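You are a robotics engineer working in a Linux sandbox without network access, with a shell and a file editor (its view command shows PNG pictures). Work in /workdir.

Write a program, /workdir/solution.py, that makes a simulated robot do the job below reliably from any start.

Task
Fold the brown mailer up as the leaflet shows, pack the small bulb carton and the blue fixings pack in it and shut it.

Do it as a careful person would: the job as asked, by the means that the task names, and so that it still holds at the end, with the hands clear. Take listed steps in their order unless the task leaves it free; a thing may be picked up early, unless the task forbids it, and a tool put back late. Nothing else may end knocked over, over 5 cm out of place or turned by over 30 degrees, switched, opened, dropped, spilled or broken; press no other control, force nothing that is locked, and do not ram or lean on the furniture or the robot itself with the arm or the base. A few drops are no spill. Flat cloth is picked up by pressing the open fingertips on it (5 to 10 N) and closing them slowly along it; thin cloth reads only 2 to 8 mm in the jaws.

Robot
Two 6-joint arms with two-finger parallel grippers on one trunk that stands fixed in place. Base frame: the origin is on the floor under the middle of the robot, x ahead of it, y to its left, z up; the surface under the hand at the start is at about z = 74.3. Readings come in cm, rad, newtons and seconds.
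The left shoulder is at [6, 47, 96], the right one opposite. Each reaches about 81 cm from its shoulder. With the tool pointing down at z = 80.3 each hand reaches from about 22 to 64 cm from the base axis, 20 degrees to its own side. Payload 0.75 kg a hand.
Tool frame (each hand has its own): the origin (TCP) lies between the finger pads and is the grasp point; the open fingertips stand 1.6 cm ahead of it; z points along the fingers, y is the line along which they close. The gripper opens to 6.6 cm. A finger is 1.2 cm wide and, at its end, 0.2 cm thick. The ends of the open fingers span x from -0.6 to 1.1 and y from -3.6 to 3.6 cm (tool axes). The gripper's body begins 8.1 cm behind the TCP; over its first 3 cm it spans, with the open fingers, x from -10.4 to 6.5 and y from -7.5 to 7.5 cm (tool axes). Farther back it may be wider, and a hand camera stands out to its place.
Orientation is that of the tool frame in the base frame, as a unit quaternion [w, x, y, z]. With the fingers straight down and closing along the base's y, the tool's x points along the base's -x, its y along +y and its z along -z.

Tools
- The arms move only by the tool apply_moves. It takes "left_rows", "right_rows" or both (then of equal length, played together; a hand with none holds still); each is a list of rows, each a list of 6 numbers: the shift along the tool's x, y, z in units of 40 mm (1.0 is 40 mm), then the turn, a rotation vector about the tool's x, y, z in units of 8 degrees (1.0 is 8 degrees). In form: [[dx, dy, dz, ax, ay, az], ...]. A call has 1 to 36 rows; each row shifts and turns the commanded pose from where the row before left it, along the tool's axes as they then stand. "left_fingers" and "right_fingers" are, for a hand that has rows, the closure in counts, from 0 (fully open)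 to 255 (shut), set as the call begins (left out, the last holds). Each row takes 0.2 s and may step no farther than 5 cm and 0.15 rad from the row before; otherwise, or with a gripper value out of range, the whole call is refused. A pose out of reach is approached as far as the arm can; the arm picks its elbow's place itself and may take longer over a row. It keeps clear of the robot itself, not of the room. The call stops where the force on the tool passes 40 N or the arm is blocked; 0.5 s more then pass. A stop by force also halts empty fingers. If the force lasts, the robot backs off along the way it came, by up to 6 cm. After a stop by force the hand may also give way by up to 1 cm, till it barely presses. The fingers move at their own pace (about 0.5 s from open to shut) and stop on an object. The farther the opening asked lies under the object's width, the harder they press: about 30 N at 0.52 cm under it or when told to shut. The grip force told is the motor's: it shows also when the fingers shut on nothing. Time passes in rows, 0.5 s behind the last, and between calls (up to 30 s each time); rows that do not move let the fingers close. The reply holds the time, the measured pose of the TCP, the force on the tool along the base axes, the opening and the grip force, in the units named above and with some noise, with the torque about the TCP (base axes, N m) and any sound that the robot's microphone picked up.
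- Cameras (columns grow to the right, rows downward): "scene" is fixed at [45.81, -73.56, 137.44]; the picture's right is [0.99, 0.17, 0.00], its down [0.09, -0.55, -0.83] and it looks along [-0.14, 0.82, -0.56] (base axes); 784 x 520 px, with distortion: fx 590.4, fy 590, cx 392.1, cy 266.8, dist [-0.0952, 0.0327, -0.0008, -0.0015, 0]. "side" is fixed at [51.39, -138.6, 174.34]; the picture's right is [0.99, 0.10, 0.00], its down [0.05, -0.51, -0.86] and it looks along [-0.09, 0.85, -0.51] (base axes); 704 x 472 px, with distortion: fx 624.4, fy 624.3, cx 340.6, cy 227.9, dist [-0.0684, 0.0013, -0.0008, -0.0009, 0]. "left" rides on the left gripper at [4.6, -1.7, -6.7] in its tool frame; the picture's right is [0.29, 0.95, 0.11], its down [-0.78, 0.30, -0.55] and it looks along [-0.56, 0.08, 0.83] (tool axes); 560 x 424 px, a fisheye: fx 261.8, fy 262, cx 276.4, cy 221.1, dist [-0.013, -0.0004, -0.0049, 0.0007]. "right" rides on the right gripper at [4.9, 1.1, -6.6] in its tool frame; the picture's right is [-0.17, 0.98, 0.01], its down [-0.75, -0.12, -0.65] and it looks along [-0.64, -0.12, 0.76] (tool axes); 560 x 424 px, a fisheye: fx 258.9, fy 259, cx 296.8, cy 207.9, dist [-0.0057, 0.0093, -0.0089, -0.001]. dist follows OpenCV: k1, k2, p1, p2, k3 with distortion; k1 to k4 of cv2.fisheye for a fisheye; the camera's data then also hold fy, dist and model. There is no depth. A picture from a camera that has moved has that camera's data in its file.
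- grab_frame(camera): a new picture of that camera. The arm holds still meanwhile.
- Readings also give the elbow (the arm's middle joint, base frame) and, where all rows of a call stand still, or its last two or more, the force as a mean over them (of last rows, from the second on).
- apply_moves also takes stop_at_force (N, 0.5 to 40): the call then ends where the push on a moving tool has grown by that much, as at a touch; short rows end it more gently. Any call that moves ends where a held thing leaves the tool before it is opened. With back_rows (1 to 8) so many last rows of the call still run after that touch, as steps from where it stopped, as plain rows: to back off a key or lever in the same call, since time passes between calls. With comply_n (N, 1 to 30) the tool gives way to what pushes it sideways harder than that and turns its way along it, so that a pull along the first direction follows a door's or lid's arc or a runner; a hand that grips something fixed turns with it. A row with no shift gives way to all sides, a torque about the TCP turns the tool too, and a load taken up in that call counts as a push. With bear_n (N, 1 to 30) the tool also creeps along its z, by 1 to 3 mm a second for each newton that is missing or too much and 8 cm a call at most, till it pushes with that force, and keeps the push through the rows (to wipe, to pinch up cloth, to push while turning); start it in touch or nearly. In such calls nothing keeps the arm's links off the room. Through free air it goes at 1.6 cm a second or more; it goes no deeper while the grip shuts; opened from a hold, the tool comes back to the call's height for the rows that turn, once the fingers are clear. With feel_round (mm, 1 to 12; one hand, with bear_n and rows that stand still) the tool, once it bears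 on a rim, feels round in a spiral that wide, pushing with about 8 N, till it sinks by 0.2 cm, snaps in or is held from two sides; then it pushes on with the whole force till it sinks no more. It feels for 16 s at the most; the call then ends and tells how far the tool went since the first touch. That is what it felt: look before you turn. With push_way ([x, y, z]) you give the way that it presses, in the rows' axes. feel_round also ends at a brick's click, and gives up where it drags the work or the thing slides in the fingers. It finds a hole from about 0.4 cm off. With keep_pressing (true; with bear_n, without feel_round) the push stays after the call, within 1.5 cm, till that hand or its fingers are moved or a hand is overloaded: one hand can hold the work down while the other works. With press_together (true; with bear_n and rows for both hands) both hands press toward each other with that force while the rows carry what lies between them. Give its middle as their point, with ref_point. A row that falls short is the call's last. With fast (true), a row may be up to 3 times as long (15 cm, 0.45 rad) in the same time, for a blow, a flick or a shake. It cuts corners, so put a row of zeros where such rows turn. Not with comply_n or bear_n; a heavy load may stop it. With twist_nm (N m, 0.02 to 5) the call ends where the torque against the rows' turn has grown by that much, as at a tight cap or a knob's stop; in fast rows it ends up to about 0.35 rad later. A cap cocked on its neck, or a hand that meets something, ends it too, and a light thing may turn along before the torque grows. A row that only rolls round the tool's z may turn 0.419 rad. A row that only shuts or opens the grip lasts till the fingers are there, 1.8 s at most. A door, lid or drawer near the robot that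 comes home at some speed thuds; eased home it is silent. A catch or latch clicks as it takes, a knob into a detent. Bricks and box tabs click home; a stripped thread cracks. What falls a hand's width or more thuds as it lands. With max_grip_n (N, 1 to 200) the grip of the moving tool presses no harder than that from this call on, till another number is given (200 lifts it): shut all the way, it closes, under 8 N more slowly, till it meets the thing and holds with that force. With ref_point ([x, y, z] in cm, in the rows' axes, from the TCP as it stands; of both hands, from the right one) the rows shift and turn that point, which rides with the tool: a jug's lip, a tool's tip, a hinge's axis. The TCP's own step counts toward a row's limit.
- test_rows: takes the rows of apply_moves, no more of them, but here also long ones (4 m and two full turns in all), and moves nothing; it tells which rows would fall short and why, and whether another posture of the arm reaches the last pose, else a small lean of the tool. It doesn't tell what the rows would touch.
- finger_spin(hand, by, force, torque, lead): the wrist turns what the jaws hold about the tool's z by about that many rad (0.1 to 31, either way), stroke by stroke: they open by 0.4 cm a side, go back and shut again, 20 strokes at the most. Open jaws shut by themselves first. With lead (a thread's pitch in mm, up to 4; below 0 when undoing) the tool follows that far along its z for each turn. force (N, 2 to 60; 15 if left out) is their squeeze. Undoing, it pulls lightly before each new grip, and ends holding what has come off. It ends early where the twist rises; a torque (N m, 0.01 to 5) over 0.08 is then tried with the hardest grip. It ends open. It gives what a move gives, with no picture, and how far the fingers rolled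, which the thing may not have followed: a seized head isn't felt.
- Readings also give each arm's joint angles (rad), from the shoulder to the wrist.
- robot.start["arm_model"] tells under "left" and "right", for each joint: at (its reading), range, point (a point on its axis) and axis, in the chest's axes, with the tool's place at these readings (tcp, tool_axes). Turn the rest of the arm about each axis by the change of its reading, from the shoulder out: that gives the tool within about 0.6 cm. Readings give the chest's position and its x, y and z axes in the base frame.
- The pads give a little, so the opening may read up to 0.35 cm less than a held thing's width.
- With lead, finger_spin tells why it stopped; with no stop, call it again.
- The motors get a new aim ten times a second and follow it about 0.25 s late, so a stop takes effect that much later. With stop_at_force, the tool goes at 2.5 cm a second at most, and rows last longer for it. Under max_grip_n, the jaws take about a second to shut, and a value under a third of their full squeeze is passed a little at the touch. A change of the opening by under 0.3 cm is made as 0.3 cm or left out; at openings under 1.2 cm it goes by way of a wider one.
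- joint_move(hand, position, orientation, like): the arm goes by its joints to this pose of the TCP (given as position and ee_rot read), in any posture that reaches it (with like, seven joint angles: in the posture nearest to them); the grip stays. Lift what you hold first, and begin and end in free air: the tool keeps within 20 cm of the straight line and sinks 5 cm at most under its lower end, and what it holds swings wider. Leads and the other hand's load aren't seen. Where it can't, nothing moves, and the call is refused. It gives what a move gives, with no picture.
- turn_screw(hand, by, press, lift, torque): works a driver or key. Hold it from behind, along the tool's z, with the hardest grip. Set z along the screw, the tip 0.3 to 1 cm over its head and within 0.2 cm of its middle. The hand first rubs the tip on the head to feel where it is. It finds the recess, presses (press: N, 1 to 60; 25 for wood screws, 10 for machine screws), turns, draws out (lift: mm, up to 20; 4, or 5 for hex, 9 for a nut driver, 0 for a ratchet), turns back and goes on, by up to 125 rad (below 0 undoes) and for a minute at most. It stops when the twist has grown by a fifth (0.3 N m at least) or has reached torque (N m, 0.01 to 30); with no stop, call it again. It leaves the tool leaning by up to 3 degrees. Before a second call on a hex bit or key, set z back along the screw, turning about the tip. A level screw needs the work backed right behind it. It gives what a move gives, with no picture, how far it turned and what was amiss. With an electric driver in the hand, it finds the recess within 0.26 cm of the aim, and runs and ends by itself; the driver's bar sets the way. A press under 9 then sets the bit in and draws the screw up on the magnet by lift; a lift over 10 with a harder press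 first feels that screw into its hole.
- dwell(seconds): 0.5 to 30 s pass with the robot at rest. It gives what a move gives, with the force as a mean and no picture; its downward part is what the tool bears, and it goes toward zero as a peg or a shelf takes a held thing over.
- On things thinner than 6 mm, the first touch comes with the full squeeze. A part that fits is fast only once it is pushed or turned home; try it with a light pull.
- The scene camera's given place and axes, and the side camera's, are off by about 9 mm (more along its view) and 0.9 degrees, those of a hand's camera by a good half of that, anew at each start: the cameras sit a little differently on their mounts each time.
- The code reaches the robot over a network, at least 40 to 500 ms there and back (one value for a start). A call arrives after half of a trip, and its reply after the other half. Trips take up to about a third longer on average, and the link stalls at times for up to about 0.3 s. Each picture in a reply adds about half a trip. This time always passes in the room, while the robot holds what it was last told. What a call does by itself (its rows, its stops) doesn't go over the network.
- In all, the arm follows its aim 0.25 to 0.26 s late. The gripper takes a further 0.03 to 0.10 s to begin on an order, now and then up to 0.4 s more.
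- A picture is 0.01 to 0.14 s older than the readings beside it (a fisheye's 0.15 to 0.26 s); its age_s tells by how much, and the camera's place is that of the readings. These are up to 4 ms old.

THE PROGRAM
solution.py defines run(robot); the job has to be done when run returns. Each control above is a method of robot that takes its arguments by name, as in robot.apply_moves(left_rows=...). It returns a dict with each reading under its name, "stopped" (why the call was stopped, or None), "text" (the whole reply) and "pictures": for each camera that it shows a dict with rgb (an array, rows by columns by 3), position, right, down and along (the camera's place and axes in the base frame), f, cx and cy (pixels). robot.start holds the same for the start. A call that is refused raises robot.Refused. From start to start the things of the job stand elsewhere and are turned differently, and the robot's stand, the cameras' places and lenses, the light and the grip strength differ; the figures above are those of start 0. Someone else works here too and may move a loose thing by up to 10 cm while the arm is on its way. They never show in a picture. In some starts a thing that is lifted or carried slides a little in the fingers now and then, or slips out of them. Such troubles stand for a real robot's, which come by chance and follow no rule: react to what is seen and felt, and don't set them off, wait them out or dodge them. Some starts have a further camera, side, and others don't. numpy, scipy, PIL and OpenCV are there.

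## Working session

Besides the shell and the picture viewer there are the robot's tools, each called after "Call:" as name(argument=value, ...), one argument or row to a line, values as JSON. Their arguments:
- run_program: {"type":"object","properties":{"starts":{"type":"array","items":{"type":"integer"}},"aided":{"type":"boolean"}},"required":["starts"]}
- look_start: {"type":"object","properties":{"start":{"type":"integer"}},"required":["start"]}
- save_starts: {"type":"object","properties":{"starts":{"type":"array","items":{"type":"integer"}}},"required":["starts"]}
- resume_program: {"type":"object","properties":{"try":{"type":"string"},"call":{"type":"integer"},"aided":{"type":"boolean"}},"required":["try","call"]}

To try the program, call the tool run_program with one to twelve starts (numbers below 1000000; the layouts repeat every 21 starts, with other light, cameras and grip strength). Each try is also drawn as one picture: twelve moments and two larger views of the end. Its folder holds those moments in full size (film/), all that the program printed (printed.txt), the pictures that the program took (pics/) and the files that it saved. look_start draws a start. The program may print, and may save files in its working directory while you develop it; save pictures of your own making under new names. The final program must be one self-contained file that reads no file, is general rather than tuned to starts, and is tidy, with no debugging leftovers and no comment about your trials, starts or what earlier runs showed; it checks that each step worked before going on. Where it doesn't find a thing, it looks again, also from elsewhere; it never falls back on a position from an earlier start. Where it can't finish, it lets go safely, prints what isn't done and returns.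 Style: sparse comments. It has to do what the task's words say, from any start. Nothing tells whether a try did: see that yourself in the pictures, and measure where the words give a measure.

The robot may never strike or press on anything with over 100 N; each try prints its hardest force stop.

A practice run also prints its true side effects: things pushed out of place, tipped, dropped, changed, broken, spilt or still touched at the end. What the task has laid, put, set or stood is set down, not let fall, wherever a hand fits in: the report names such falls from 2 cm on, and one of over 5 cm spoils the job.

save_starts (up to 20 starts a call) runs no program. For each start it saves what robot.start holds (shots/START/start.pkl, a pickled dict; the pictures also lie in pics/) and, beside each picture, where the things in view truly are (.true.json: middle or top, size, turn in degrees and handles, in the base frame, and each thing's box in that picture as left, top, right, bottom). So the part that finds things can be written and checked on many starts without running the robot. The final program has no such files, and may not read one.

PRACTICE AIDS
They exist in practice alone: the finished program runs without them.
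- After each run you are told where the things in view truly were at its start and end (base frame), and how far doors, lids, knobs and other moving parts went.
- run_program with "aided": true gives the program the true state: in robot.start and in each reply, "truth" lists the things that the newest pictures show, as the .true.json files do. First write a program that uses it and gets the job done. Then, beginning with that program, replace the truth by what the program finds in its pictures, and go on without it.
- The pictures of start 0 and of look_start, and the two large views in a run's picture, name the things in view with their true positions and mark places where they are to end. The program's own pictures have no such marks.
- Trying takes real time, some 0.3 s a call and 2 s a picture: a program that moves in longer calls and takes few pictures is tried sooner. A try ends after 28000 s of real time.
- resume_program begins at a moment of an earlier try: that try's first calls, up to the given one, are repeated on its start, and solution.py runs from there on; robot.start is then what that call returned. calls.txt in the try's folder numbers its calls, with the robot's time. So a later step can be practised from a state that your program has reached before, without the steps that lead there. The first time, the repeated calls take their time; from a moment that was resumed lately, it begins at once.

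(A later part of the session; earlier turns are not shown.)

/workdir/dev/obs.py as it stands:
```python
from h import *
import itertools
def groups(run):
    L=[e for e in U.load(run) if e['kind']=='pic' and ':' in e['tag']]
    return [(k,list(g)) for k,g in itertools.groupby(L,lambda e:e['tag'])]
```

```bash
cd /workdir && sed -n 380,720p src/50_job.py
```

```text
            return self.touch(hand, "inner", (0, depth - 21.25), tool(0, lean, 180), 3.5, -1, gap,
                              outer=outer, inner=self.angles[hand + " inner"] + min(outer / 3, 10))[0]

        first = self.angles[hand + " outer"]
        self.travel(hand, shifted(under(first, 1.7), 2 * Z), 3.5)
        self.approach(hand, under(first, 1.7), 0.15)
        self.move(hand, under(first), step=0.5)
        self.move(hand, [under(outer) for outer in np.linspace(first, 90, 18)], step=1.5)
        self.move(hand, [under(*key) for key in np.linspace((85, 0), (48, 1.5), 6)], step=2)
        self.observe(hand, outer=40, top=1, inner=13)
        if self.angles[hand + " outer"] < 15 < self.angles[hand + " top"]:
            for stroke in BACK_EAR, FRONT_EAR:
                self.bend(hand, stroke)

    def roll_over(self, hand, clicks):
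        """Rolls the inner wall over the ears and down into the box."""
        def onto(outer, top, inner, radius, lean, gap=0.0):
            return self.touch(hand, "inner", (-0.5, -15.82 - radius), tool(12, lean, 0), 4.2, -1, gap,
                              outer=outer, top=top, inner=inner)

        outer, top, inner = [self.angles[f"{hand} {panel}"] for panel in ("outer", "top", "inner")]
        keys = [(outer, top, inner, 4, 14, 0), (82, 5, 15, 3.5, 14, 0.5), (90, 8, 18, 1.5, 14, 1), (90, 50, 20, 1.3, 14, 4),
                (90, 75, 25, 1.6, 14, 4), (90, 80, 35, 3.3, 8, 3), (90, 83, 55, 4.3, 0, 2)]
        if top + inner > 60:
            keys[:-1] = [(outer, top, inner, 1.5, 14, 0), (outer, top, inner, 1.5, 14, 3), (92, top, inner, 1.5, 14, 4),
                         (90, 125 - inner, inner, 3.3, 8, 3)]
        keys = np.array(keys)
        ready = onto(*keys[0, :5], 1.2)[0]
        self.travel(hand, shifted(ready, 2 * Z), 4.2)
        self.move(hand, ready)
        for a, b, force in zip(keys[:, :5], keys[1:, :5], keys[1:, 5]):
            self.move(hand, [onto(*key)[0] for key in np.linspace(a, b, 7)], push=force * onto(*b)[1])
        self.lock_side(hand, clicks)

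    def astride(self, hand, opening, lean, height, outside=0.0):
        """A pose with one finger on each side of a side wall."""
        return self.at(hand, tool(12, lean, 0), (-0.7, -9.48 - outside, height), max(opening, 1.2) / 2 * Y)

    def lock_side(self, hand, clicks):
        """Pinches the foot of the double wall and rocks it down till the tabs click into their slots."""
        self.move(hand, [self.astride(hand, 4.2, -2, 1.4, 0.2)] * 2, push=-2 * Z, step=0.4)
        for opening, lean in (3.2, -1), (2.3, 2), (0, 5):
            self.move(hand, [self.astride(hand, opening, lean, 1.35)] * 3, step=0.3, grip=opening)
        for lean, force in (1, 9), (-3, 15), (-5, 18), (3, 18), (-5, 20), (3, 18), (-5, 20):
            self.move(hand, [self.astride(hand, 0, lean, 1.1)] * 2, push=-force * Z)
            if self.clicks >= clicks or self.arms[hand].opening < 0.4:
                break
        self.move(hand, [self.astride(hand, 0, 0, 1.1)] * 2, push=-4 * Z)
        self.unclamp(hand)
        self.angles.update({hand + " back ear": 90, hand + " front ear": 90})
        self.observe(hand, outer=90, top=80, inner=100)

    def seat_tabs(self, hand, clicks):
        for u in -0.7, -2.5, 0.5:
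            if self.clicks < clicks:
                self.press(hand, self.at(hand, tool(14, 5, 0), (u, -8.9, 6.1), -0.49 * X), 17, 0)
                self.wait(1)
                self.let_go(hand)
                self.observe(hand)

    def fold_side(self, hand, clicks):
        self.until(hand, "outer", 28, self.raise_side)
        self.until(hand, "outer", 80, self.roll_over, clicks)
        self.angles.update({hand + " outer": 90, hand + " top": 80, hand + " inner": 100})
        self.seat_tabs(hand, clicks)

    def clamp_side(self, hand):
        for _ in range(3):
            self.travel(hand, self.astride(hand, 2.4, 5, 7.5, 0.6), 2.4)
            self.move(hand, self.astride(hand, 2.4, 2, 2, 0.6))
            self.move(hand, [self.astride(hand, 0, 2, 2)] * 4, grip=0)
            if 0.4 < self.arms[hand].opening < 1.5:
                return self.move(hand, self.astride(hand, 0, 2, 2), push=-10 * Z)
            self.unclamp(hand)
            self.observe(hand)
        raise Stuck("the side wall could not be taken")

    def unclamp(self, hand, tilt=0):
        T = self.arms[hand].goal
        self.move(hand, [T] * 2)
        self.move(hand, [T] * 3, grip=2.6)
        ahead, up = self.M[:3, 0], T[:3, 2] / T[2, 2] * (self.M[2, 3] + 7.3 - T[2, 3])
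        T = pose(rotation(-self.M[:3, 1] * rad(tilt)) @ T[:3, :3], T[:3, 3] + ahead * tilt / 40)
        self.move(hand, [T, shifted(T, up - ahead * (up @ ahead))])

    def drag(self, hand, x, y):
        """Slides the box, which that hand has clamped, to a place."""
        arm, goal = self.arms[hand], flat_pose(x, y, self.M[2, 3], 0)
        grasp, held = inv(self.M) @ arm.goal, inv(arm.pose) @ self.M
        self.move(hand, arm.goal, push=-Z)
        self.move(hand, [goal @ grasp] * 2, push=-Z)
        self.M = levelled(arm.pose @ held, self.M[2, 3])

    def fold_tuck(self, hand):
        def fork(angle, away=0.0):
            T = self.frame(hand, "tuck", tuck=angle)
            R = T[:3, :3] @ axes_from(rotation(Z * rad(25)) @ Y, X)
            return self.at(hand, R, apply(T, (24.3, -5.3, CARD / 2)), away * Z)

        first = self.angles["tuck"]
        self.travel(hand, fork(first, 4.5), 3)
        self.move(hand, fork(first))
        self.move(hand, [fork(first)] * 4, grip=0)
        self.move(hand, [fork(angle) for angle in np.linspace(first, 112, 15)], push=2 * self.M[:3, 0])
        self.move(hand, [fork(angle) for angle in range(105, 54, -10)])
        self.move(hand, [fork(55)] * 3, grip=2.5)
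        self.move(hand, fork(55, 4.5))
        self.observe(hand, tuck=55)

    def swing_wing(self, hand):
        """One finger swings the wing round; then the other backs the lid and both pinch the crease."""
        lid = self.frame(hand, "lid")

        def attitude(turn):
            return lid[:3, :3] @ rotation(Y * rad(90)) @ rotation(Z * rad(turn)) @ tool(0, 70, -90)

        def swing(angle, gap=0.0):
            radius, give = between([(3, 3.7, 0), (14, 3.7, 0.6), (50, 3.5, 0.6), (100, 3.2, 0.4)], angle)
            T, way = self.touch(hand, "wing", (16, -8.2 - radius), attitude(32), 4, 1, gap, wing=angle)
            return shifted(T, -give * self.M[:3, 0]), way

        def pinch(opening, turn, depth, gap=0.0):
            return self.at(hand, attitude(turn), apply(lid, (16, depth - 8.2, -gap)), -opening / 2 * Y)

        first = self.angles[hand + " wing"]
        ready = swing(first, 1.2)[0]
        self.travel(hand, shifted(ready, -2.5 * ready[:3, 2]), 4)
        self.move(hand, [ready, swing(first)[0]], step=0.5)
        for angles in np.linspace(first, 100, 15).reshape(3, -1):
            self.move(hand, [swing(angle)[0] for angle in angles], push=3 * swing(angles[-1])[1])
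        for opening, turn, depth, force in (2.8, 24, 2.8, 3), (1.3, 12, 3.1, 1):
            self.move(hand, [pinch(opening, turn, depth)] * 2, push=force * swing(90)[1], grip=opening)
        self.wait(3)
        self.move(hand, [pinch(3.8, 18, 2.5, 0.4), pinch(3.8, 24, -2.5, 0.8)], grip=3.8)

    def fold_wing(self, hand):
        self.clamp_front(OTHER[hand], -0.3, 10, 2.2, 96, 14)
        try:
            self.swing_wing(hand)
        except Stuck:
            self.withdraw(hand)
        self.unclamp(OTHER[hand], 20)
        self.observe(OTHER[hand], **{hand + " wing": 95})

    def back_up(self, hand):
        """Sets the fingertips behind the box so that it cannot slide away."""
        R = rotation(Z * rad(32)) @ tool(0, 58, -90)
        far, near = [self.touch(hand, "back", (10.2, -2), R, gap=gap)[0] for gap in (1.8, 0.05)]
        self.travel(hand, far, 0)
        self.move(hand, near, step=0.4)

    def shut_lid(self, hand):
        """Brings the lid down with one finger on it while the other steers the tuck in behind the front wall."""
        def corner(lid, tuck, inset, opening, rise=0.0):
            rear = apply(self.frame(hand, "lid", lid=lid), (21.71 - inset, 0, 0))
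            line = apply(self.frame(hand, "tuck", lid=lid, tuck=tuck), [(u, 0, 0) for u in np.arange(23.5, 29, 0.02)])
            across = unit(line[np.argmin(np.abs(np.linalg.norm(line - rear, axis=1) - opening))] - rear)
            R = rotation(Y * np.arcsin(across[2])) @ tool(0, np.interp(lid, (0, 50), (36, 12)), -90)
            return self.at(hand, R, rear + rise * Z, -opening / 2 * Y)

        first = self.angles["lid"]

        def onto(tuck, gap=0.0):
            R = sided(hand, inv(self.M) @ corner(first, 90, 1.8, 4.4))[:3, :3]
            return self.touch(hand, "tuck", (25.5, 0), R, 4.4, 1, gap, tuck=tuck)[0]

        self.travel(hand, shifted(onto(self.angles["tuck"], 1.2), 0.7 * Z), 4.4)
        self.move(hand, [onto(tuck) for tuck in np.linspace(self.angles["tuck"], 90, 6)], step=0.6)
        self.move(hand, corner(first, 92, 2, 4.4), push=-3 * Z)
        self.move(hand, [corner(lid, 92, 2, 4.4) for lid in np.linspace(first, 48, 12)], push=-3 * Z)
        self.angles.update(lid=45, tuck=95)
        self.back_up(OTHER[hand])
        for lid in (48, 55, 62, 69):
            self.move(hand, [corner(lid, 118, 2.3, 3.1)] * 2, push=2 * self.M[:3, 0] - 3 * Z, step=0.4, grip=3.1)
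            self.insist(OTHER[hand], 0.3)
        self.move(hand, [corner(70, 95, 2.2, 4.6)] * 2, push=-3 * Z, grip=4.6)
        for lid in (77, 84, 92):
            T = self.at(hand, tool(25, 12, -90), apply(self.frame(hand, "lid", lid=lid), (19.7, 0, 0)), -2.3 * Y)
            self.move(hand, [T, T], push=-4 * Z, step=0.4)
        self.move(hand, shifted(T, -5 * T[:3, 2]), step=0.5)
        self.move(OTHER[hand], shifted(self.arms[OTHER[hand]].goal, 2.5 * self.M[:3, 0]))
        self.observe(hand, lid=90, tuck=90)

    def press_lid(self, hand):
        way = [self.at(hand, tool(15, 12, -90), apply(self.frame(hand, "lid", lid=lid), (20, 0, 0)))
               for lid in np.linspace(self.angles["lid"] - 8, 92, 10)]
        self.travel(hand, way[0], 0)
        self.move(hand, way, push=-9 * Z)
        self.wait(2)
        self.move(hand, way[::-2])
        self.observe(hand, lid=90, tuck=90)

    def grasp(self, hand, T, size):
        """The easier of the two ways to take a thing across its width, and how wide the fingers may open there."""
        centre = (*T[:2, 3], self.M[2, 3] + 0.5 * size[2] - 0.4)
        ways = [pose(T[:3, :3] @ rotation(Z * turn) @ tool(17, 0, 0), centre) for turn in (0, np.pi)]
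        card = apply(self.M, card_points(self.angles))
        G = max(ways, key=lambda G: min(8 * joint_room(joints(hand, G)), *self.clearance(hand, G, WIDE, card)[[0, 2]]))
        return G, WIDE if finger_distance(G, WIDE, card) > 0.4 else size[1] + 1

    def pick(self, hand, name):
        arm = self.arms[hand]
        for _ in range(4):
            aim = self.grasp(hand, *self.items[name])[0]
            self.travel(hand, shifted(aim, 6.5 * Z), WIDE)
            self.find(name, [self.look(hand)])
            (G, opening), size = self.grasp(hand, *self.items[name]), self.items[name][1]
            if np.linalg.norm((G - aim)[:3, 3]) < 1.2 and np.linalg.norm(turn_between(G, aim)) < 0.3:
                break
        self.travel(hand, shifted(G, 6.5 * Z), opening)
        self.approach(hand, shifted(G, (size[2] / 2 + 1) * Z), 0.2)
        self.move(hand, [G, G], step=0.6)
        self.move(hand, [G] * 7, grip=0, max_grip_n=7)
        if abs(arm.opening - size[1]) > 0.9:
            raise Stuck(f"the fingers missed the {name}")
        self.load = Load(hand, name, G, *self.items[name])

    def set_down(self, hand, G, rise):
        self.move(hand, [shifted(G, 0.8 * Z)])
        self.move(hand, [G, G], step=0.3, push=-1.5 * Z)
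        load, self.load = self.load, None
        self.items[load.name] = G @ inv(load.grasp) @ load.place, load.size
        self.move(hand, [G] * 3, grip=self.arms[hand].opening + 0.9, max_grip_n=200)
        self.move(hand, shifted(G, rise * Z))

    def handle(self, name, carry, *arguments):
        """Picks a thing up, carries it somewhere, and sees where it lies afterwards."""
        hand = "left" if self.items[name][0][1, 3] > self.M[1, 3] else "right"
        try:
            self.pick(hand, name)
            carry(hand, *arguments)
        except Stuck:
            self.withdraw(hand)
        self.find(name, [self.look(hand)])
        return hand

    def put_aside(self, hand, spot):
        G = self.load.grasp
        end = pose(G[:3, :3], (*spot, G[2, 3]))
        self.move(hand, [shifted(G, 1.2 * Z), shifted(end, 1.2 * Z)])
        self.set_down(hand, end, 6.5)

    def put_in(self, hand):
        G = self.load.grasp
        height, v = G[2, 3] - self.M[2, 3], self.load.size[1] / 2 - 5.3
        if any(self.packed(name) and SIDE[hand] * self.corners(name)[:, 1].mean() > 0 for name in SIZES):
            v = -v
        slot = self.at(hand, tool(17, 0, 0), (0.4, v, height))
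        beside = self.at(hand, tool(17, 0, 0), (-1.5, -17, height))
        if abs(apply(inv(self.M), G[:3, 3])[1]) > 16:
            self.move(hand, shifted(G, 3.5 * Z))
            self.travel(hand, shifted(beside, 3.5 * Z))
            G = beside
        self.move(hand, shifted(G, OVER_WALL * Z), step=1.5)
        self.travel(hand, shifted(slot, OVER_WALL * Z))
        self.approach(hand, shifted(slot, 6.3 * Z), 0.2)
        self.set_down(hand, slot, 6.5)

    def corners(self, name):
        T, size = self.items[name]
        return apply(inv(self.M) @ T, CORNERS * size)

    def packed(self, name):
        return np.all(abs(self.corners(name) - (0.6, 0, 0)) < (5.3, 7.8, 5))

    def pack(self, name):
        for _ in range(5):
            self.observe(self.handle(name, self.put_in))
            if self.packed(name):
                return
        raise Stuck(f"the {name} does not lie in the box")

    def raise_walls(self):
        for hand in SIDE:
            self.until(hand, "inner", 6, self.pry, PRY_INNER, least=4)
            self.place(hand, *self.station)
        self.raise_back("left")
        self.place("right", 43.1, -3)
        self.raise_front("right")
        self.let_go("left")
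        self.place("right", 37.7, 1)

    def fold_sides(self):
        self.hold("left", 0, 14)
        self.fold_ears("right")
        self.clamp_front("right")
        self.let_go("left")
        self.observe("left")
        self.fold_ears("left")
        self.straighten_back("left")
        self.fold_side("left", clicks=2)
        self.clamp_side("left")
        self.unclamp("right")
        self.observe("right")
        self.fold_side("right", clicks=4)
        self.drag("left", self.bench, 0.5)
        self.unclamp("left")
        self.observe("left")
        self.seat_tabs("left", clicks=4)

    def shut_box(self):
        self.clamp_front("left")
        self.until("right", "tuck", 40, self.fold_tuck)
        self.unclamp("left")
        for hand in "right", "left":
            self.until(hand, "wing", 80, self.fold_wing, least=70)
        self.until("right", "lid", 66, self.shut_lid)
        self.until("right", "lid", 83, self.press_lid)
        if self.angles["tuck"] < 45:
            raise Stuck("the tuck is not behind the front wall")


def run(robot):
    job = Job(robot)
    steps = [("laying the mailer ready", job.make_room),
             ("raising the front and back walls", job.raise_walls),
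             ("folding the side walls", job.fold_sides),
             ("packing the bulb carton", lambda: job.pack(CARTON)),
             ("packing the fixings pack", lambda: job.pack(PACK)),
             ("shutting the lid", job.shut_box)]
    try:
        while steps:
            steps[0][1]()
            del steps[0]
    except (Stuck, robot.Refused) as trouble:
        print(f"Stopped: {trouble}. Not done: {', '.join(name for name, _ in steps)}.")
        for hand in SIDE:
            with suppress(Stuck, robot.Refused):
                job.withdraw(hand)
        return
    print("The mailer is folded, packed and shut." + " Not all four tabs were heard to click." * (job.clicks < 4))
```

```bash
cd /workdir && cat dev/full dev/mk dev/build dev/h.py dev/t_e2.py dev/o dev/ed.py; cat dev/v_ob.py; ls runs | tail -30; df -h . | tail -1
```

```text
#!/bin/bash
echo "import sys; sys.path.insert(0,'/workdir/dev')
from h import launch
def run(robot): launch(robot)" > /workdir/solution.py
/workdir/dev/dry $1
#!/bin/bash
{ echo "import sys; sys.path.insert(0,'/workdir/dev')
from h import *
def run(robot): launch(robot,main)"; cat; } > /workdir/solution.py
/workdir/dev/dry $1
#!/bin/bash
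cd /workdir; python3 - <<'P'
import glob
open('/workdir/dev/lib.py','w').write('\n\n'.join(open(f).read() for f in sorted(glob.glob('/workdir/src/*.py'))))
P
"""Dev harness: logging robot, truth, marks for resume, dry run."""
import sys,os,pickle,copy,contextlib,glob,time,traceback
sys.path.insert(0,'/workdir/dev')
import util as U
import lib
from lib import *
np.set_printoptions(precision=2,suppress=True,linewidth=200)
NAME={'':'base','front wall':'front','back wall':'back','lid':'lid','tuck flap':'tuck'}
SHORT={'front':'F','back':'B','lid':'L','tuck':'T'}
for s in SIDE:
    for a,b,c in (('front ear','front ear','fe'),('back ear','back ear','be'),('outer wall','outer','o'),('wall top','top','t'),('inner wall','inner','i'),('lid wing','wing','w')):
        NAME[s+' '+a]=s+' '+b; SHORT[s+' '+b]=s[0]+c
def yaw(M): return np.arctan2(M[1,0],M[0,0])
class Spy:
    def __init__(s,robot):
        s.r=robot; s.start=robot.start if {'left','right'}<=set(robot.start.get('pictures',{})) else {**robot.start,'pictures':U.start(0)['pictures']}; s.Refused=robot.Refused; s.n=0; s.log=[]; s.ang=dict.fromkeys(CREASES,0.); s.Mt=None; s.G=np.eye(4); s.T={}; s.marks={}; s.tag=''; s.said={}; s.t=0; s.tilt=0; s.verbose=None; s.take(robot.start); s.rig=None
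    def take(s,r):
        s.t=r.get('time',s.t); fresh={t['name']:t for t in r.get('truth',[])}; s.T.update(fresh)
        s.fresh={NAME[n[13:]]:t for n,t in fresh.items() if n.startswith('brown mailer') and n[13:] in NAME}
        for n,t in s.fresh.items():
            if 'now' in t: s.ang[n]=t['now']
        F=fold(s.ang); A=[];B=[]
        def known(n): return n=='base' or n in s.fresh and known(PANELS[n][0])
        for k,n in NAME.items():
            if n in s.fresh and known(n): A.append(apply(F[n],[*U.CEN[k],.15])); B.append(s.fresh[n]['centre'])
        if len(A)>2:
            A=np.array(A);B=np.array(B);a=A-A.mean(0);b=B-B.mean(0)
            R=rotation(Z*np.arctan2((a[:,0]*b[:,1]-a[:,1]*b[:,0]).sum(),(a*b)[:,:2].sum())); s.Mt=pose(R,B.mean(0)-R@A.mean(0))
        if 'base' in s.fresh: s.tilt=s.fresh['base'].get('tilt',0)
    def __getattr__(s,name):
        if name.startswith('__'): raise AttributeError
        def call(**k):
            r=getattr(s.r,name)(**k); s.n+=1; s.take(r)
            e=dict(where=[f.name for f in traceback.extract_stack() if f.filename.endswith('lib.py') and f.name not in('run','until','move','play','sweep','look','<lambda>')],kind=name,n=s.n,tag=s.tag,ang=dict(s.ang),fresh=set(s.fresh),Mt=s.Mt,G=s.G,tilt=s.tilt,state=s.state(),items={k:v for k,v in s.T.items() if k in('small bulb carton','blue fixings pack')})
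            if name=='grab_frame': e.update(cam=k['camera'],pic=r['pictures'][k['camera']],kind='pic',M=s.Mt,truth={},before=s.before,expect=s.expect)
            else:
                e.update(text=r['text'])
                extra=[l for l in r['text'].split('\n') if not l.startswith(('time','left_','right_','chest','left joints','right joints','stop'))]
                if extra or r.get('stopped'): print('!',s.n,e['where'][-1:],(r.get('stopped') or '').split(': ')[-1].split(';')[0].split(' (the')[0].replace('the held thing left the tool','left').replace('the force on the tool passed its limit at','FORCE'),*[x.replace('out of reach, approached as far as the arm can','OOR').replace('heard: ','') for x in extra])
            s.log.append(e)
            if s.verbose and name!='grab_frame': s.rig.note(r); s.say(name[:2],s.verbose)
            return r
        return call
    def state(s): return copy.deepcopy({k:v for k,v in vars(s.rig).items() if k not in ('robot','heard','room') and not callable(v)},{id(a.palette):a.palette for a in s.rig.arms.values()})
    def mark(s,name,quiet=False):
        s.marks[name]=dict(rig=s.state(),spy=copy.deepcopy({k:getattr(s,k) for k in ('n','ang','Mt','G','T')}))
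        if not quiet: print(f'== {name} call {s.n} t{s.t:.0f}')
    def restore(s,run,name):
        m=pickle.load(open(U.rundir(run)+'/marks.pkl','rb'))[name]; vars(s.rig).update(m['rig']); vars(s).update(m['spy'])
        for a in s.rig.arms.values(): vars(a).setdefault('trim',np.zeros(6))
    def gauge(s):
        if s.Mt is not None: s.G=s.rig.M@inv(s.Mt)
    def sync(s):
        if isinstance(s.r,Fake): return
        z=s.rig.M[2,3]; s.rig.M=s.G@s.Mt; s.rig.M[2,3]=z; s.rig.angles.update(s.ang)
    def pic(s,cam,tag=''):
        s.tag=tag; s.grab_frame(camera=cam); s.tag=''
    def say(s,tag,h=None):
        f=lambda v,k=1:','.join(f'{round(x,k)+0:.{k}f}' for x in v); t=f'{s.n} {tag}'
        if h: a=s.rig.arms[h]; t+=f" {h[0]} {f(apply(inv(s.rig.M),a.pose[:3,3]))} lag {f(10*(a.pose[:3,3]-a.goal[:3,3]),0)} F {f(a.felt,0)} g{a.opening:.2f}"
        if s.Mt is not None:
            D=inv(s.rig.M)@s.G@s.Mt; v=np.r_[D[:3,3],deg(yaw(D))/5]
            if np.abs(v-s.said.get('M',0)).max()>.12 or s.tilt: t+=f' dM {f(D[:3,3])},{deg(yaw(D)):.1f}'+(f' tilt{s.tilt}' if s.tilt else ''); s.said['M']=v
            for n in CREASES:
                if abs(s.ang[n]-s.said.get(n,0))>1: t+=f' {SHORT[n]}={s.ang[n]:.0f}'; s.said[n]=s.ang[n]
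        print(t)
    def steps(s,hand,track,n,cams=(),tag='',**k):
        for i in range(0,len(track),n):
            ok=s.rig.play({hand:track[i:i+n]},**k)
            for c in cams: s.pic(c,f'{tag}{i+n}')
            s.say(f'{tag}{i+n}',hand)
            if not ok: raise Stuck('stopped')
class Fake:
    Refused=ZeroDivisionError
    def __init__(s,S): s.start=U.start(S); s.start['truth']=list(U.truth(S).values()); s.t=0; s.env=[]
    def sync(s): pass
    def reply(s):
        r=dict(text='time',stopped=None,time=s.t)
        for h,a in s.spy.rig.arms.items(): r.update({h+'_joint angles':np.insert(joints(h,a.goal)-a.offset,2,0),h+'_opening':a.width or {'pry':5,'pick':3.7,'clamp_front':.2,'clamp_side':.8}.get(next((f.name for f in traceback.extract_stack()[::-1] if f.name in('pry','pick','clamp_front','clamp_side')),0),0),h+'_contact_force':[0,0,0]})
        return r
    def grab_frame(s,camera): return dict(pictures={camera:s.start['pictures'].get(camera,s.start['pictures']['scene'])})
    def dwell(s,seconds): s.t+=seconds; return s.reply()
    def apply_moves(s,**k):
        s.t+=.7+.2*len(k.get('left_rows') or k['right_rows']); rig=s.spy.rig; W={}
        for h,Ts in s.rows.items():
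            a=rig.arms[h]; o=rig.arms[OTHER[h]]
            for T in Ts:
                P=hand_points(h,T,a.width); s.env.append((s.spy.n,P,rig.M.copy(),h,[f.name for f in traceback.extract_stack() if f.filename.endswith('lib.py') and f.name not in('until','move','play','fold_box','shut_box')])); O=hand_points(o.hand,o.goal,o.width)
                for key,v,lim in (('joint',joint_room(joints(h,T)),0),('plat',box_distance(P,PLATFORM).min(),1),('table',apply(T,BODY_POINTS*[1,-SIDE[h],1])[:,2].min()-rig.M[2,3],1),('hands',min(body_distance(h,T,O),body_distance(o.hand,o.goal,P),finger_distance(T,a.width,O)) if len(s.rows)==1 else 9,1.4)):
                    if v<min(lim,W.get(h[0]+key,9)): W[h[0]+key]=round(float(v),2)
        s.rows={}
        if W: print(f'   warn {s.spy.n+1}: {W}',[f.name for f in traceback.extract_stack() if f.filename.endswith('lib.py')][-5:-1])
        return s.reply()
def launch(robot,main=None):
    spy=Spy(robot); rig=spy.rig=lib.Job(spy); spy.dry=isinstance(robot,Fake); seen,own=rig.observe,rig.spot; said={}
    def observe(hand,**expect):
        tag=sys._getframe(1).f_code.co_name; spy.before=dict(rig.angles); spy.expect={named(hand,k):v for k,v in expect.items()}; M0=rig.M
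        spy.obs+=1; spy.tag=f'{spy.obs}:{tag}'; spy.shares=[]; n0=len(spy.log)
        try: seen(hand,**expect)
        finally: spy.tag=''
        if spy.dry: return
        fresh=set().union(*[e['fresh'] for e in spy.log[n0:]]); t=f'{spy.n} {tag}'; v=lambda D:f'{D[0,3]:.1f},{D[1,3]:.1f},{deg(yaw(D)):.0f}'
        if len(spy.shares)>1 or spy.shares[0]<80: t+=f' share{spy.shares}'
        D=inv(M0)@rig.M
        if np.abs(D[:2,3]).max()>1.2 or abs(yaw(D))>.08: t+=' moved '+v(D)
        if spy.Mt is not None:
            D=inv(spy.G@spy.Mt)@rig.M
            if np.abs(D[:2,3]).max()>.35 or abs(yaw(D))>.02: t+=' ERR '+v(D)
        for n in CREASES:
            off=n in fresh and abs(rig.angles[n]-spy.ang[n]-said.get(n,0))>5
            if off: said[n]=rig.angles[n]-spy.ang[n]; off=abs(said[n])>5
            if off or n in list(spy.expect)[:1]: t+=f' {SHORT[n]}{rig.angles[n]:.0f}'+(f'/{spy.ang[n]:.0f}' if n in fresh and abs(rig.angles[n]-spy.ang[n])>2 else '')
        print(t); spy.mark(tag+str(spy.n),True)
    def follow(pictures,M,angles,expected,real=lib.follow):
        r=(1,M,{**angles,**expected}) if spy.dry else real(pictures,M,angles,expected); spy.shares.append(round(100*r[0])); return r
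    def calibrate(*a,real=lib.calibrate):
        M,good=(spy.Mt,True) if spy.dry else real(*a)
        if spy.Mt is not None: spy.G=M@inv(spy.Mt)
        print('cal',good,spy.G[:3,3].round(1)); return M,good
    def spot(name,pics=()):
        t=spy.T.get(name); T=t and spy.G@flat_pose(*t['centre'],rad(t['yaw']))
        if spy.dry: rig.items.setdefault(name,(T,np.array(t['size']))); return True
        ok=own(name,pics); e=(rig.items[name][0]-T)[:3,3] if t and ok else np.zeros(3)
        print(spy.n,name[-4:]+(','.join(f'{x:.0f}' for x in T[:2,3]) if t else ''),*(['err',e.round(1)] if np.abs(e).max()>.45 else [] if ok else ['MISSED'])); return ok
    spy.obs=0; spy.before={}; spy.expect={}; rig.spot=spot; rig.observe=observe; lib.follow=follow; lib.calibrate=calibrate
    if main is None: lib.Job=lambda r:rig; main=lambda j,s:lib.run(s)
    if spy.dry:
        lib.find_blank=lambda *a:spy.Mt; lib.table_room=lambda *a:np.full(GROUND.shape[:2],9.)
        robot.spy=spy; robot.rows={}; row=Arm.row
        def spyrow(a,T,p): robot.rows.setdefault(a.hand,[]).append(T); return row(a,T,p)
        Arm.row=spyrow; main(rig,spy); print('calls',spy.n,'time',round(robot.t)); return
    with open('out.txt','w',buffering=1) as f, contextlib.redirect_stdout(f):
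        try: main(rig,spy)
        except Exception: print(traceback.format_exc()[-700:])
        finally: pickle.dump(spy.log,open('log.pkl','wb')); pickle.dump(spy.marks,open('marks.pkl','wb'))
def report(j,hand,T,ang,width,tag=''):
    q=joints(hand,T); F=fold(ang); o=j.arms[OTHER[hand]]; P=hand_points(hand,T,width); O=hand_points(o.hand,o.goal,o.width)
    C={n:apply(j.M@F[n],SURFACE[n]) for n in PANELS}
    b=min((body_distance(hand,T,c),n) for n,c in C.items())
    fp=apply(T,finger_points(width,.25)); f=[]
    for n,c in C.items():
        l=apply(inv(j.M@F[n]),fp); d=finger_distance(T,width,c)
        for p in l[np.abs(l[:,2]-.15)<d]:
            if depth_in(n,p)>0: d=min(d,abs(p[2]-.15))
        f.append((d-.15,n))
    hands=min(body_distance(hand,T,O),body_distance(o.hand,o.goal,P),finger_distance(T,width,O),finger_distance(o.goal,o.width,P))
    print(f"{tag} q345 {q[3]:.1f} {q[4]:.2f} {q[5]:.1f} room {joint_room(q):.2f} hands {hands:.1f} plat {box_distance(P,PLATFORM).min():.1f} tab {apply(T,BODY_POINTS*[1,-SIDE[hand],1])[:,2].min()-j.M[2,3]:.1f}/{fp[:,2].min()-j.M[2,3]:.1f} xmax {P[:,0].max():.0f} body {SHORT.get(b[1],'b')} {b[0]:.1f} fing",' '.join(f"{SHORT.get(n,'b')} {d:.1f}" for d,n in sorted(f) if d<.8))
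def check(j,hand,crease,lead,keys,width=WIDE):
    for k in keys:
        T=j.stroke(hand,crease,lead,[(0,*k[1:])])[0][0]; report(j,hand,T,{**j.angles,crease.format(hand):k[1]},width,str(k[1]))
def picture(e):
    arm=e['state']['arms'][e['cam']]; p=Picture(e['pic']); p.T,p.q=arm.pose@arm.mount,arm.q
    if arm.palette: p.balance(arm)
    return p
from t_fo import *
for run in sys.argv[1].split(','):
    out=[]
    for k,g in groups(run):
        e=g[-1]
        if 'bend' not in k: continue
        share,M,ang=follow(pics(g),e['state']['M'],e['before'],e['expect'])
        out+=[' '.join(f"{SHORT[n]}{ang[n]:.0f}/{e['ang'][n]:.0f}" for n in e['expect'])]
    print(run,*out,sep=' | ')
#!/bin/bash
cd /workdir
n=${RUN:-$(ls runs | tail -1 | cut -d_ -f1)}
for d in runs/${n}_start${S:-*}; do echo "== $d"; sed -n "/${1:-.}/,\$p" $d/out.txt | grep -v '^ \+\(~\|try\|raise\|\^\)\|^Traceback' | tr -s ' ' | tr -d "'" | cut -c1-200 | ${F:-cat} | paste -sd'|'; done
import re
class F:
    def __init__(s,p): s.p='/workdir/src/'+p+'.py'; s.s=open(s.p).read()
    def rep(s,a,b):
        assert s.s.count(a)>=1,a
        s.s=s.s.replace(a,b); s.save()
    def method(s,name,new):
        m=re.search(r'    def '+name+r'\(self.*?(?=\n    def |\n    @|\n\n\n|\Z)',s.s,re.S)
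        s.s=s.s[:m.start()]+new.strip('\n')+('' if s.s[m.end():].startswith('\n\n') else '\n')+s.s[m.end():]; s.save()
    def func(s,name,new):
        m=re.search(r'^def '+name+r'\(.*?(?=\n\n\n|\n\Z)',s.s,re.S|re.M); s.s=s.s[:m.start()]+new.strip('\n')+s.s[m.end():]; s.save()
    def add(s,t): s.s+=t; s.save()
    def save(s): open(s.p,'w').write(s.s)
# usage: v_ob.py run.start call[,call] [true]  -> overlay of true (or perceived) state
from t_fo import *
run=sys.argv[1]; rows=[]; marks=pickle.load(open(U.rundir(run)+'/marks.pkl','rb'))
for k,g in groups(run):
    e=g[-1]
    if str(e['n']) in sys.argv[2].split(','):
        m=[v for n,v in marks.items() if n.endswith(str(e['n']))]
        M,ang=(e['G']@e['Mt'],e['ang']) if len(sys.argv)>3 or not m else (m[0]['rig']['M'],m[0]['rig']['angles'])
        print(k,[x['n'] for x in g],'tilt',e['tilt'],{SHORT[n]:(round(ang[n]),round(e['ang'][n])) for n in CREASES if abs(ang[n]-e['ang'][n])>3})
        ims=draw(pics(g)[:3],M,ang); rows.append(np.hstack((ims+[ims[0]*0]*2)[:3]))
cv2.imwrite('/workdir/tmp/a.png',np.vstack(rows)[...,::-1])
046_start6
047_start6
048_start8
049_start0
049_start10
049_start11
049_start8
050_start0
050_start10
050_start11
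050_start8
051_start0
052_start0
053_start8
054_start0
056_start1
056_start11
056_start13
056_start5
057_start11
057_start13
057_start2
057_start9
058_start3
058_start4
058_start7
058_start9
059_start12
059_start14
059_start19
/dev/vda        252G  4.9G   77G   6% /
```

```bash
cd /workdir && cp solution.py tmp/solution_059.py && cat dev/t_fo.py && dev/full 19 | tail -20
```

```text
from obs import *
def pics(g):
    P=[]
    for e in g:
        p=picture(e); o=e['state']['arms'][OTHER[e['cam']]]
        if o.push.any():
            H=hand_points(o.hand,o.pose,o.opening); p.hide(H[:len(BODY_POINTS)]); p.hide(H[len(BODY_POINTS):])
        P.append(p)
    return P
def draw(P,M,ang):
    ims=[]
    for p in P:
        im=np.clip(p.rgb*1.3,0,255).astype(np.uint8); im[p.blind]//=2
        _,px,n,b=contour(p,stance(M,np.r_[np.zeros(6),[ang[k] for k in CREASES]]))
        for q,d in zip(px,b):
            if d>.7: cv2.circle(im,tuple(np.round(q).astype(int)),1,(255,255,0) if np.isinf(d) else (0,255,255),-1)
        ims.append(im)
    return ims

if __name__=='__main__':
  exec(os.environ.get('SET',''),vars(lib)); lim=float(sys.argv[2]) if len(sys.argv)>2 else 5
  for run in sys.argv[1].split(','):
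    G=groups(run); ang=None; E=[]; prev={}
    for k,g in G:
        e=g[-1]; M=e['state']['M']
        if ang is None: ang=dict(e['before'])
        else: ang.update({n:v for n,v in e['before'].items() if v!=last[n]})
        last=e['ang']; P=pics(g); ex=dict(e['expect'])
        if 'lock' in k: h=e['cam']; ex.update({h+' top':80,h+' inner':100}); ang.update({h+' back ear':90,h+' front ear':90})
        share,M,ang=follow(P,M,ang,ex); D=inv(e['G']@e['Mt'])@M; fresh=set().union(*[x['fresh'] for x in g])
        E.append([D[0,3],D[1,3],deg(yaw(D)),ang['front']-e['ang']['front'],ang['back']-e['ang']['back'],share])
        bad=[f"{SHORT[n]} {ang[n]:.0f}/{e['ang'][n]:.0f}" for n in CREASES if n in fresh and abs(ang[n]-e['ang'][n])>lim and abs(ang[n]-e['ang'][n]-prev.get(n,0))>2]
        prev={n:ang[n]-e['ang'][n] for n in CREASES}
        if lim<50 and (bad or share<.8 or np.abs(D[:2,3]).max()>.4): print(k,f"{share:.2f} {D[0,3]:.1f} {D[1,3]:.1f} {deg(yaw(D)):.1f}",*bad)
    print('==',run,np.mean(E[:11],0),np.mean(E[11:],0),np.std(E,0))
cal True [-0. -0.  0.]
   warn 161: {'ltable': 0.88} ['raise_back', 'until', 'lift_back', 'move']
   warn 162: {'ltable': 0.8} ['raise_back', 'until', 'lift_back', 'move']
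   warn 163: {'ltable': 0.8} ['raise_back', 'until', 'lift_back', 'move']
   warn 166: {'ltable': 0.8} ['views', 'park', 'travel', 'move']
   warn 178: {'ltable': 0.91} ['until', 'bend', 'approach', 'move']
   warn 179: {'ltable': 0.91} ['raise_back', 'until', 'bend', 'move']
   warn 180: {'ltable': 0.91} ['raise_walls', 'raise_back', 'until', 'bend']
The mailer is folded, packed and shut. Not all four tabs were heard to click.
calls 707 time 1273
```

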